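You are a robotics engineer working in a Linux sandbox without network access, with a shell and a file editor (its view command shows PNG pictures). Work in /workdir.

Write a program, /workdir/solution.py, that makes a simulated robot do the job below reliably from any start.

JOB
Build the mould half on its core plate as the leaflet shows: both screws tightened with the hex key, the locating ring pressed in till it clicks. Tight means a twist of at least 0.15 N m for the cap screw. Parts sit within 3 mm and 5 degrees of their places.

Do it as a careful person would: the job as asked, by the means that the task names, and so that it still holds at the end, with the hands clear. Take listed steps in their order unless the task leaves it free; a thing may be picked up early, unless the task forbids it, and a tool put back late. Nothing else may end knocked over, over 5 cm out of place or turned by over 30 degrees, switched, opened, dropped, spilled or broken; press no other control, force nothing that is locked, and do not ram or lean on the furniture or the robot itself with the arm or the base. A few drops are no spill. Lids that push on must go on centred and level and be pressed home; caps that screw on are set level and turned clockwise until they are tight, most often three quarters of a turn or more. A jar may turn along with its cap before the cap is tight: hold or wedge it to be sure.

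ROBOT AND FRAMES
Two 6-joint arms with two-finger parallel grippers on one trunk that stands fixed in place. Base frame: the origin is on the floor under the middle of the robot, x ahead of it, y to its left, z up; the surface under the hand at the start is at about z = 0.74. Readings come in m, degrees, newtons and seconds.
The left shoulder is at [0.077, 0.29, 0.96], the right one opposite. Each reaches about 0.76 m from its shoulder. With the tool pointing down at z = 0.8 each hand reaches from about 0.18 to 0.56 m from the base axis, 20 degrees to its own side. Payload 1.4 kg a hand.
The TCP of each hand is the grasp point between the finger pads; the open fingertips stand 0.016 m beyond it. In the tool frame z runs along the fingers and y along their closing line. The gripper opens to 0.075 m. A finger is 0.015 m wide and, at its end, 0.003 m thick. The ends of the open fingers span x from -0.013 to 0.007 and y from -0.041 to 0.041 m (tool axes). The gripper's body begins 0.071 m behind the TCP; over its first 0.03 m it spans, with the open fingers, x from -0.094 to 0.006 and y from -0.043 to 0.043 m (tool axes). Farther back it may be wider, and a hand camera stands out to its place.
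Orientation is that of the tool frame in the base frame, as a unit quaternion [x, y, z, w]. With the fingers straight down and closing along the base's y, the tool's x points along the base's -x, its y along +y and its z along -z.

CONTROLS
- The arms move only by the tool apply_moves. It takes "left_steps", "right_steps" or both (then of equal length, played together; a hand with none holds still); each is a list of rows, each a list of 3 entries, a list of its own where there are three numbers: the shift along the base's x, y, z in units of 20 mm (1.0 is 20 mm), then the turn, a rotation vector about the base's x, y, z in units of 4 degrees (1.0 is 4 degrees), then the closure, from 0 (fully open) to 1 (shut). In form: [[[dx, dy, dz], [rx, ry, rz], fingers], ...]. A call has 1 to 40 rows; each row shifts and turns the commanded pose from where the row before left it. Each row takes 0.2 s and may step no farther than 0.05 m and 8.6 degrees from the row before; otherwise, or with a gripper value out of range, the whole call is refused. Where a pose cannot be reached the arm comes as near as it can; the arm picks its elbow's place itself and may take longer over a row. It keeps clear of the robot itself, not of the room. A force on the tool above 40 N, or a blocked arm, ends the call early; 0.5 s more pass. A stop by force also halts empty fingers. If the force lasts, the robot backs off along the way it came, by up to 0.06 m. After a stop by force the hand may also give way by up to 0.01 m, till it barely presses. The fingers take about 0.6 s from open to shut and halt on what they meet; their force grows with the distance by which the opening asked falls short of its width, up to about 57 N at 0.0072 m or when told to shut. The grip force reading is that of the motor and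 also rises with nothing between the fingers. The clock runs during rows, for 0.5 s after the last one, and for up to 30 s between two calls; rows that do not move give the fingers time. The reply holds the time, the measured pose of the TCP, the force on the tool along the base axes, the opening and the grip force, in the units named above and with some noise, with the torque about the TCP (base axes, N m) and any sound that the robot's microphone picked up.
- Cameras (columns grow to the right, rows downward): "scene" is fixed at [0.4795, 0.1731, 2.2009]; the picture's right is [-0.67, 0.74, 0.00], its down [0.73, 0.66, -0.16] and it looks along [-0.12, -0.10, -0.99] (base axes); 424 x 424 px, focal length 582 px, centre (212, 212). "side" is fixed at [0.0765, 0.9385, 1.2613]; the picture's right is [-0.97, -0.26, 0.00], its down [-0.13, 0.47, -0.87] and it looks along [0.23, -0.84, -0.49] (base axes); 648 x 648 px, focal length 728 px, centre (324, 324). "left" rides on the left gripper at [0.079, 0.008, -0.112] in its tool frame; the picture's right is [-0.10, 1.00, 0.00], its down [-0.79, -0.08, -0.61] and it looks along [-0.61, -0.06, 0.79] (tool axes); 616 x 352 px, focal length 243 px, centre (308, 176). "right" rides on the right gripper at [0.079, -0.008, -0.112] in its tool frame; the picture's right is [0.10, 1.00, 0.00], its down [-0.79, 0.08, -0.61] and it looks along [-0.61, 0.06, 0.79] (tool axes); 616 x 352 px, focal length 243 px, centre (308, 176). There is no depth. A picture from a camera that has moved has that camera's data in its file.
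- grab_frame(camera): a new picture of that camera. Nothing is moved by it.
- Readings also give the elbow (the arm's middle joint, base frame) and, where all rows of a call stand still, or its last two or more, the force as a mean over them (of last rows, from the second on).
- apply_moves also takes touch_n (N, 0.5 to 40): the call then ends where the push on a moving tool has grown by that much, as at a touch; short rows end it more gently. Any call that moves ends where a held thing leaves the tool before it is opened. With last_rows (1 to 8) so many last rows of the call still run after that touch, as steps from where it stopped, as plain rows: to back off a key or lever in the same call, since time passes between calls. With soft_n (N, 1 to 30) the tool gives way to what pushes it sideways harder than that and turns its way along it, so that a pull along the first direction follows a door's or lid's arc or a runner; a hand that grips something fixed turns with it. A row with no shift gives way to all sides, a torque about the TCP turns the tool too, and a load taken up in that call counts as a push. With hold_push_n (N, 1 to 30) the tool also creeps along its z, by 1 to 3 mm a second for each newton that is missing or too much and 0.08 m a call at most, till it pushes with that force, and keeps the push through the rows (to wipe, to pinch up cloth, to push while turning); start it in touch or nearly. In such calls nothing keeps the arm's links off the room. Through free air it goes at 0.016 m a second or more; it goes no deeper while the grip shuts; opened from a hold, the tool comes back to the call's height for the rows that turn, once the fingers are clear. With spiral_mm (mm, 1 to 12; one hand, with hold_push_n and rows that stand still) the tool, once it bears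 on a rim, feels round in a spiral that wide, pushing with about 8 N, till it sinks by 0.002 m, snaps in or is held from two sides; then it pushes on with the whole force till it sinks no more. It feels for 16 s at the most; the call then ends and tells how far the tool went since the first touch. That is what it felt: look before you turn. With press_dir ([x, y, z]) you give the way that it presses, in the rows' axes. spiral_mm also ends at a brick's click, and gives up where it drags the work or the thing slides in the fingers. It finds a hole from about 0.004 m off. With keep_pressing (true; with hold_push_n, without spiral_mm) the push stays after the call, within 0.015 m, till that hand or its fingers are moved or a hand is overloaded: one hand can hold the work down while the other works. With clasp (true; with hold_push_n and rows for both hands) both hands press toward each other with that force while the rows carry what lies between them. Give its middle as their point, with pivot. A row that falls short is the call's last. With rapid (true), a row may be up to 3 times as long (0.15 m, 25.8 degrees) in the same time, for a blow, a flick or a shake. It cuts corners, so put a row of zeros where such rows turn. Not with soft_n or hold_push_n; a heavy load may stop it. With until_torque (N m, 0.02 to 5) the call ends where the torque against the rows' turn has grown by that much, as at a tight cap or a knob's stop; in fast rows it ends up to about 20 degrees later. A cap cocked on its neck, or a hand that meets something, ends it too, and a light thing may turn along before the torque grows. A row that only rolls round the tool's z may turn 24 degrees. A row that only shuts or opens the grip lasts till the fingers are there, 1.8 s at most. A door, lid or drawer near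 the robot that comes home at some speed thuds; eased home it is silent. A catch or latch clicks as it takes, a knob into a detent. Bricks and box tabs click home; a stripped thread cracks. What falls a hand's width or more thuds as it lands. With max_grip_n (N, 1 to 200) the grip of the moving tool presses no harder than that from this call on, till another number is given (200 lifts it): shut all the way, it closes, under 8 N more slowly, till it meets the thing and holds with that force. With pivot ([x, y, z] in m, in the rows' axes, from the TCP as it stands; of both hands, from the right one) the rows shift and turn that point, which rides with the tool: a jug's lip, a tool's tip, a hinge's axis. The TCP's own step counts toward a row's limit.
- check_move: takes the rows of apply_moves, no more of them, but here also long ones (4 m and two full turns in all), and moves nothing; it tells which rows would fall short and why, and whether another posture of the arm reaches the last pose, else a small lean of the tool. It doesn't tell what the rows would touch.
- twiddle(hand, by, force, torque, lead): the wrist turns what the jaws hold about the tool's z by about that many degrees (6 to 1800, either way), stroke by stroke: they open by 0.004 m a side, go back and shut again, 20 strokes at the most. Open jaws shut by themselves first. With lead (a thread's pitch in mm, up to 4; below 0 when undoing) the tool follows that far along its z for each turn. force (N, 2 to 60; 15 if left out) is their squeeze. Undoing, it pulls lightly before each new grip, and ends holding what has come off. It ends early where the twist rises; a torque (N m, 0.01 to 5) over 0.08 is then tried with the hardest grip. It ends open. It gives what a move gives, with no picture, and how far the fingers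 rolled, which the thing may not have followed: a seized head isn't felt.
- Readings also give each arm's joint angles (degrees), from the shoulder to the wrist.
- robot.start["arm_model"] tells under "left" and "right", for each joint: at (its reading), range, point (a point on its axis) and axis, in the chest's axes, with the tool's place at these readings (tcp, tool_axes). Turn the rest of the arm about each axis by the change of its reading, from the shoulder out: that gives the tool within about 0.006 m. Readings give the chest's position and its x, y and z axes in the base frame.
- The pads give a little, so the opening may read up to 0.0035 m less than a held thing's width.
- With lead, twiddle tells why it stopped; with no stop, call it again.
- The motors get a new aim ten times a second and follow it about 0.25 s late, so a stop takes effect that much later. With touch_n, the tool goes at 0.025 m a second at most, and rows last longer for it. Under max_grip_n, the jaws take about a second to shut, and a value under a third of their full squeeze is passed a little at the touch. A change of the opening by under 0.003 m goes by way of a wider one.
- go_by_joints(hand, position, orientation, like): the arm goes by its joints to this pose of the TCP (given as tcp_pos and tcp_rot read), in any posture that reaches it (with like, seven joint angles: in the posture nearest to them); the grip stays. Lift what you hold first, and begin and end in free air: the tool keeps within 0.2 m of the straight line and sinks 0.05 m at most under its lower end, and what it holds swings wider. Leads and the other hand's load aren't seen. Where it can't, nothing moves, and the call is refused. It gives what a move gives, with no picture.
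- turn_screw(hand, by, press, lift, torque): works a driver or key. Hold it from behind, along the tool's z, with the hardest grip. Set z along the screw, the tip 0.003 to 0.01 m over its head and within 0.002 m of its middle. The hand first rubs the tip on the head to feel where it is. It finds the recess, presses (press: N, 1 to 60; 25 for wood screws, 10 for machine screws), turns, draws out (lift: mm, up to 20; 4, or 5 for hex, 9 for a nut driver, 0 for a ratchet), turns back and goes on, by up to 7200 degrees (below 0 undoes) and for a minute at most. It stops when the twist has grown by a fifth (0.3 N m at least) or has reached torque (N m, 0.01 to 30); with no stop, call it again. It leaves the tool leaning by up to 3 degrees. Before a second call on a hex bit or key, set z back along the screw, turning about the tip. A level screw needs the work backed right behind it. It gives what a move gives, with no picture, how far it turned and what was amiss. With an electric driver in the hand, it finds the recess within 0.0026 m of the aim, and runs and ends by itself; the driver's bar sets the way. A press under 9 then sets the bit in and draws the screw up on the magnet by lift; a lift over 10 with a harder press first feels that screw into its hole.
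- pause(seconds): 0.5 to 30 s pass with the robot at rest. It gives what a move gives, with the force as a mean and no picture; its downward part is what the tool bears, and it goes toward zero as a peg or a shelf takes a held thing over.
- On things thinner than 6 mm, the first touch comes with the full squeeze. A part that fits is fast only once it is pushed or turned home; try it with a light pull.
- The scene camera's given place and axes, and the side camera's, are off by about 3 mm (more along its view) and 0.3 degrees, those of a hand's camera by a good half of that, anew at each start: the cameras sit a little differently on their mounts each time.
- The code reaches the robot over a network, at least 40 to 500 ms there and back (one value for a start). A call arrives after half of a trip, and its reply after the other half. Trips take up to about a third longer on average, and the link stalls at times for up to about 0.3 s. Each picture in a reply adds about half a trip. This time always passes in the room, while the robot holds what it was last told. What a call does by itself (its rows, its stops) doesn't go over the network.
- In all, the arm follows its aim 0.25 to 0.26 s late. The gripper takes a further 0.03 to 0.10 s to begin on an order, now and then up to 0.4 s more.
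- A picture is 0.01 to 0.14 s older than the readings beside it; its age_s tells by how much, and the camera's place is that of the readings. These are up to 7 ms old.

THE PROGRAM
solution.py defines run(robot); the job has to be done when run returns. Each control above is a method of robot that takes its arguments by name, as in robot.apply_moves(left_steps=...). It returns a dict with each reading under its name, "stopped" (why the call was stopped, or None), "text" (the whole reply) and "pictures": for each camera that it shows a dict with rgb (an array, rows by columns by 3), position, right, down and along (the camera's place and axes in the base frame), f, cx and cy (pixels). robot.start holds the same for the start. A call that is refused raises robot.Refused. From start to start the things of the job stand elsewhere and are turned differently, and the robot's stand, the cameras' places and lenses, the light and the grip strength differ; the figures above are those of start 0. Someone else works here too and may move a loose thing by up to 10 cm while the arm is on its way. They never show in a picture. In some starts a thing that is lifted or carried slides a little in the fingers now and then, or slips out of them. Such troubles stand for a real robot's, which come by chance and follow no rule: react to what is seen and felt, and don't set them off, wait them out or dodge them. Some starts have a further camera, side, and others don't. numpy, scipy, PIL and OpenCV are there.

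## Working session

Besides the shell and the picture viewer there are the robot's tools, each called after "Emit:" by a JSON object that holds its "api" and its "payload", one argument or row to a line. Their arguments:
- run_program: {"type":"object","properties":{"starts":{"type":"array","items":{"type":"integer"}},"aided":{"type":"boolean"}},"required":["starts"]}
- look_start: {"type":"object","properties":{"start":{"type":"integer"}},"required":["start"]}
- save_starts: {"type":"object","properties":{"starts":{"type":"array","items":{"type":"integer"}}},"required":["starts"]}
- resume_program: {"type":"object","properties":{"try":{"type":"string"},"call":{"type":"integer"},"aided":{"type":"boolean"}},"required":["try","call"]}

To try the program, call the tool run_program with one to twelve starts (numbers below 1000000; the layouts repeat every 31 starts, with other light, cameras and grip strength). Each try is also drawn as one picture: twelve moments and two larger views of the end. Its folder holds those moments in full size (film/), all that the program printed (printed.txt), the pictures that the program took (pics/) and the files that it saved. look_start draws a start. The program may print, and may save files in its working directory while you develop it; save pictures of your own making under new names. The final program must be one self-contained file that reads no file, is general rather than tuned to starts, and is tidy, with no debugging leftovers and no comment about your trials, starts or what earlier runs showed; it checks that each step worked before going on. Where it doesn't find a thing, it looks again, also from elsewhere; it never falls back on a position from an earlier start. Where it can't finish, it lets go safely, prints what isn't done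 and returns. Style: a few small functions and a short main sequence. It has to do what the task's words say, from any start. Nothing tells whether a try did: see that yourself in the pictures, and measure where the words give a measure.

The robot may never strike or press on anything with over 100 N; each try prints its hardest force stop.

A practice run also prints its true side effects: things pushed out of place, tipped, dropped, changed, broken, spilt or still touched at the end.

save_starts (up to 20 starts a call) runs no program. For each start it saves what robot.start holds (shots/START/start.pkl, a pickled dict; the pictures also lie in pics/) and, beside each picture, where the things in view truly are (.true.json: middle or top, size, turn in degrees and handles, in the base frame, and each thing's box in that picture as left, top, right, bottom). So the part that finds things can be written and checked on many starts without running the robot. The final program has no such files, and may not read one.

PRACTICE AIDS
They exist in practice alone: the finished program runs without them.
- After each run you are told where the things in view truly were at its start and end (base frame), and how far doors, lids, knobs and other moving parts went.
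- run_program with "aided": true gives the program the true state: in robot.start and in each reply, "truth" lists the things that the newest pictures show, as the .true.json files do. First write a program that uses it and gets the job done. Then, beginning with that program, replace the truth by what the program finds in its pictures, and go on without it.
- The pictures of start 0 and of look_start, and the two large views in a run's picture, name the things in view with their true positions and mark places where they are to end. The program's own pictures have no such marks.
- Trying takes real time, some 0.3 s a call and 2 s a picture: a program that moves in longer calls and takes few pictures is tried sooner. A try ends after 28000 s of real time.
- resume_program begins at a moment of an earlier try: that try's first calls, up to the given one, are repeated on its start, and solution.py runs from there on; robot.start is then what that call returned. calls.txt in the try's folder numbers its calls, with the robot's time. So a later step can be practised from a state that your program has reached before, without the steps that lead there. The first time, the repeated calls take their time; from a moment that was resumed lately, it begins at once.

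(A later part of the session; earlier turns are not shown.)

View /workdir/v/a.png

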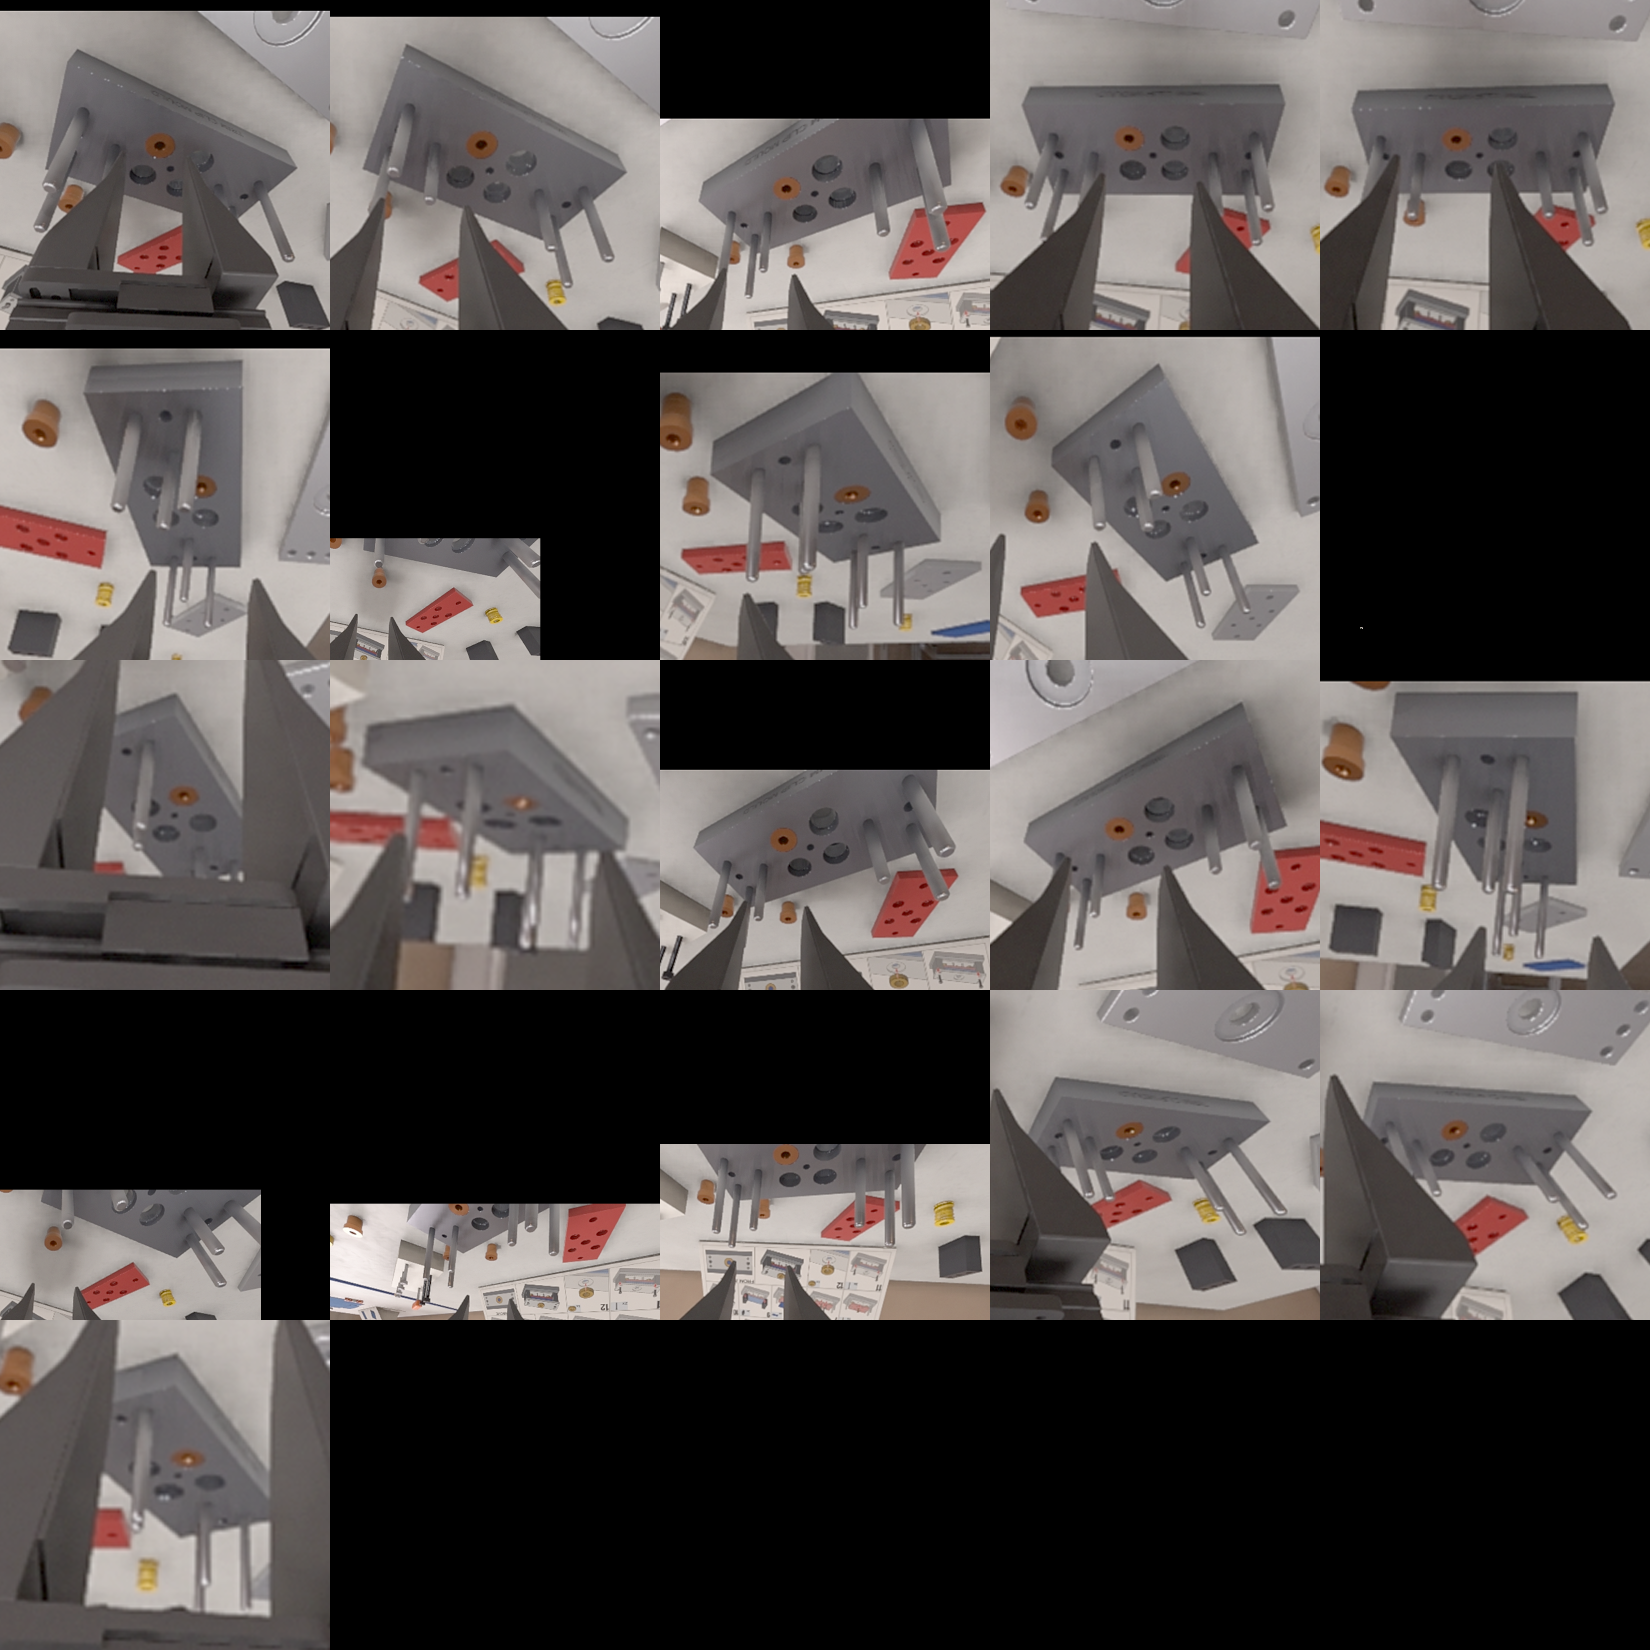

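```bash
cd /workdir && sed -n 195,248p src/a_geometry.py; cat tw.py; cat sm2.sh; ls runs/031_start158/pics | grep png | sort -n | sed -n 40,110p | tr '\n' ' '; cat x_drop2.py; cat rs.py
```

```text
def seats(spots, z):
    return [shift(x, y, z) for x, y in spots]


def plate(length, height, marks, hue, level, gate):
    pinch = Pinch(56, 0.8, 0, (0, 12, -12, 25, -25, 40, -40))
    return Kind(Shape([box(length, 56, 0, height)], marks), hue, [pinch], seats(CENTRE, level), [gate])


def bolt(head, shank, neck, top, hue, places, gates):
    lying = turn(Y, 90 - (head - shank) / neck / RAD)
    shape = Shape([rod(head, neck, top), rod(shank, 1.6, neck)])
    return Kind(shape, hue, [Pinch(12, top - 11.5)], places, gates, [lying])


KINDS = {
    'leaflet': Kind(leaflet_shape()),
    'core plate': Kind(Shape([box(180, 90, 0, 24)] + [rod(3.9, 24, 83.5, *s) for s in GUIDES]
                             + [rod(3.9, 24, 93.5, *s) for s in PILLARS],
                             holes(CAVITIES, 24, 11.2) + holes(CENTRE, 24, 3) + holes(THREADS, 24, 3.6))),
    'rack': Kind(Shape([box(210, 80, 0, 36, 90, 24)])),
    'clamp plate': plate(180, 12, holes(PILLARS + THREADS, 12, 4.6) + holes(CENTRE, 12, 19.1), None, 86, 8),
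    'pin retainer': plate(116, 12, holes(GUIDES, 12, 4) + holes(CAVITIES + CENTRE, 12, 6.2), 2, 60, 24),
    'ejector plate': plate(116, 9, holes(GUIDES, 9, 4.1), 222, 72, 12),
    'support plate': plate(116, 10, holes(GUIDES, 10, 4) + holes(CAVITIES + CENTRE, 10, 3.15), None, 24, 60),
    'spacer block': Kind(Shape([box(24, 56, 0, 62)], [circle(0, y, z, 4.1) for y in (-18, 0, 18) for z in (0, 62)]),
                         None, [Pinch(56, 42), Pinch(24, 46, 90)], seats(THREADS, 24), [70],
                         [turn(Y, 90), turn(X, 90)]),
    'locating ring': Kind(Shape([bevelled(17.9, 12.15, 0.8)], holes(CENTRE, 12.15, 8.9)), 39, [Pinch(36, 2)],
                          seats(CENTRE, 94.5), [4]),
    'core insert': Kind(Shape([rod(10.8, 15.3, 22.6), rod(8.6, 0, 15.3)],
                              holes(CENTRE, 22.6, 3.8) + holes(CENTRE, 0, 3.1)),
                        22, [Pinch(22, 12.5), Pinch(18, -1)], seats(CAVITIES, 1), [23, 15.5],
                        [turn(Y, 82), turn(Y, 180)]),
    'return spring': Kind(Shape([rod(9.6, 0, 26)], holes(CENTRE, 26, 4.6) + holes(CENTRE, 0, 4.6)), 43,
                          [Pinch(19, 8)], seats(GUIDES, 34), [50], [turn(Y, 90)]),
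    'sprue puller': bolt(5.7, 2.85, 51, 57, 38, seats(CENTRE, 15), [57, 50, 19]),
    'ejector pin': bolt(5.6, 2.85, 63, 69, None, seats(CAVITIES, 3), [69, 62, 31, 21]),
    'cap screw': bolt(6.1, 3.6, 81.2, 88.9, None, seats(THREADS, 23.5), [74.5, 62.5]),
    'hex key': Kind(Shape([rounded(box(61.7, 8, 74.6, 84), 4), rod(3.2, 1, 70.6)]), 18,
                    [Pinch(16, 64, 0, (0, -10)), Pinch(70, 69, 90)], (), [30], [turn(X, 86.5)]),
}
RACK_PLACES = {'ejector pin': seats([(0, 0), (45, 0), (90, 0), (135, 0)], 6), 'sprue puller': seats([(180, 0)], 6),
               'cap screw': seats([(22.5, 48), (67.5, 48)], 6), 'hex key': seats([(140, 48)], 6)}


def joined(items):
    """One shape from several with their poses."""
    return Shape([(carry(pose, corners), []) for shape, pose in items for corners in shape.solids],
                 [np.c_[carry(pose, shape.edges[:, :3]), rotate(pose, shape.edges[:, 3:6]), shape.edges[:, 6]]
                  for shape, pose in items])


from rp import *
def truthworld(n):
    s=pickle.load(open(f'/workdir/shots/{n}/start.pkl','rb')); T=json.load(open(f'/workdir/shots/{n}/pics/000_scene.true.json'))['things']
    w=World(Fake(s))
    for t in T:
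        c=[x for x in w.named(t['name']) if x.lost]
        if c: c[0].put(None,truthT(t),np.eye(6)*.25); c[0].lost=False
    pins=[complex(*t['centre'][:2])*1e3 for t in T if t['name']=='ejector pin']; pu=[complex(*t['centre'][:2])*1e3 for t in T if t['name']=='sprue puller'][0]
    p=max(pins,key=lambda p:abs(p-pu)); w.rack.put(None,shift(p.real,p.imag,TABLE)@turn(Z,np.angle(pu-p)/RAD),np.eye(6)*.25); w.rack.lost=False
    w.look(); w.spots=[flat(t.pose[:3,3]) for t in w.known() if t is not w.leaflet]
    return w
cat /tmp/s1 /tmp/s2 | sed "s/'//g; s/ \[\]//g; s/ False//" | sed -E 's/(\.[0-9])[0-9]+/\1/g'| cut -c1-170
112_right.png 119_right.png 121_right.png 123_right.png 125_right.png 130_right.png 132_right.png 135_right.png 137_right.png 147_right.png 151_left.png 153_left.png 157_left.png 160_left.png 162_left.png 170_left.png 174_right.png 176_right.png 181_right.png 184_right.png 186_right.png 188_right.png 191_scene.png 193_left.png 195_left.png 199_right.png 201_right.png 204_left.png 207_left.png 210_right.png 214_left.png 216_left.png 218_scene.png 220_left.png 222_left.png 225_right.png 227_right.png 231_left.png 233_left.png 235_left.png 237_left.png 239_left.png 242_left.png 244_left.png 246_left.png 249_right.png 251_right.png 253_right.png 256_right.png 258_right.png 260_right.png 262_right.png 264_right.png 267_left.png 269_left.png 272_left.png 274_left.png 276_left.png 278_left.png 280_left.png 282_left.png 284_left.png 286_left.png 288_left.png 290_left.png 294_right.png 296_right.png 298_right.png 300_right.png 302_right.png 304_right.png _take = take; _rs = rack_stops; _grips = grips; LAID = []
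def rack_stops(world, thing): return []
def grips(thing):
    return [g for g in _grips(thing) if thing.upright or abs(g.pose[2, 2]) < 0.35]
def take(arm, thing, grip, turned):
    _take(arm, thing, grip, turned)
    if thing.name == 'cap screw' and thing not in LAID:
        LAID.append(thing); w = arm.world; ter = w.terrain()
        stops = table_stops(w, thing, ter, [np.eye(4)], 60)
        ring = np.c_[circle(0, 0, 0, 95, 40)[:, :3]]
        stops = [s for s in stops if (ter.height(carry(s, ring)) == TABLE).all() and s[0, 3] > 290] or stops
        stops = [s @ shift(z=1) @ turn(Z, a) @ turn(Y, 9) for s in stops[:8] for a in range(0, 360, 45)]
        stop = min(stops, key=lambda s: access(arm, ter, s @ thing.symmetries, arm.hold, 35).min())
        set_down(arm, stop); raise Trouble('laid')
def tighten(world, screw): raise KeyboardInterrupt
CAP[0] = 260
"""rs.py RUN K : append the saved state to solution.py"""
import sys,glob,base64,zlib
f=glob.glob('/workdir/runs/%s/state_%02d*'%(sys.argv[1],int(sys.argv[2])))[0]; print(f)
open('/workdir/solution.py','a').write("\nimport base64,zlib\nSTATE=pickle.loads(zlib.decompress(base64.b64decode(%r)))\n"%base64.b64encode(zlib.compress(open(f,'rb').read())))
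```

```bash
cd /workdir && python - <<'E'
import cv2,numpy as np,glob
d='runs/031_start158/pics/'
names='160 162 170 174 176 181 184 186 188 193 195 199'.split()
ims=[]
for n in names:
    f=glob.glob(d+n+'_*.png')[0]
    im=cv2.imread(f)[::-1,::-1].copy(); cv2.putText(im,f.split('/')[-1],(5,25),0,0.8,(0,255,255),2); ims.append(cv2.resize(im,(520,297)))
cv2.imwrite('v/a.png',np.vstack([np.hstack(ims[i:i+3]) for i in range(0,12,3)]))
E
sed -n 140,185p runs/031_start158/calls.txt | awk '{printf "%s:%s%s ", $1,$2,substr($4,1,1)}'; grep -h "SLIP" runs/0[12]*/out.txt | wc -l; grep -h "slipped" runs/0[123]*/out.txt runs/02[6]*/printed.txt runs/031*/printed.txt | sort | uniq -c; ls -d runs/0[123]* | wc -l
```

```text
140:285.8a 141:287.9a 142:287.9g 143:292.6a 144:298.8a 145:298.9g 146:302.7a 147:302.8g 148:305.0a 149:306.7a 150:308.6a 151:308.7g 152:312.2a 153:314.5a 154:314.6g 155:318.5a 156:318.6g 157:320.6a 158:320.7g 159:326.2a 160:326.3g 161:332.2a 162:332.3g 163:335.4a 164:335.5g 165:341.7a 166:346.1a 167:346.2g 168:352.1a 169:352.3g 170:358.1a 171:362.7a 172:362.8g 173:371.0a 174:371.1g 175:377.1a 176:382.1a 177:382.2g 178:387.7a 179:392.9a 180:393.0g 181:397.7a 182:397.8g 183:403.3a 184:403.4g 185:408.9a 69
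      5 the cap screw slipped out of the fingers
      6 the clamp plate slipped out of the fingers
     14 the core insert slipped out of the fingers
      2 the ejector pin slipped out of the fingers
      7 the ejector plate slipped out of the fingers
      3 the hex key slipped out of the fingers
      8 the locating ring slipped out of the fingers
      5 the pin retainer slipped out of the fingers
      7 the return spring slipped out of the fingers
     11 the spacer block slipped out of the fingers
      3 the sprue puller slipped out of the fingers
      7 the support plate slipped out of the fingers
125
```

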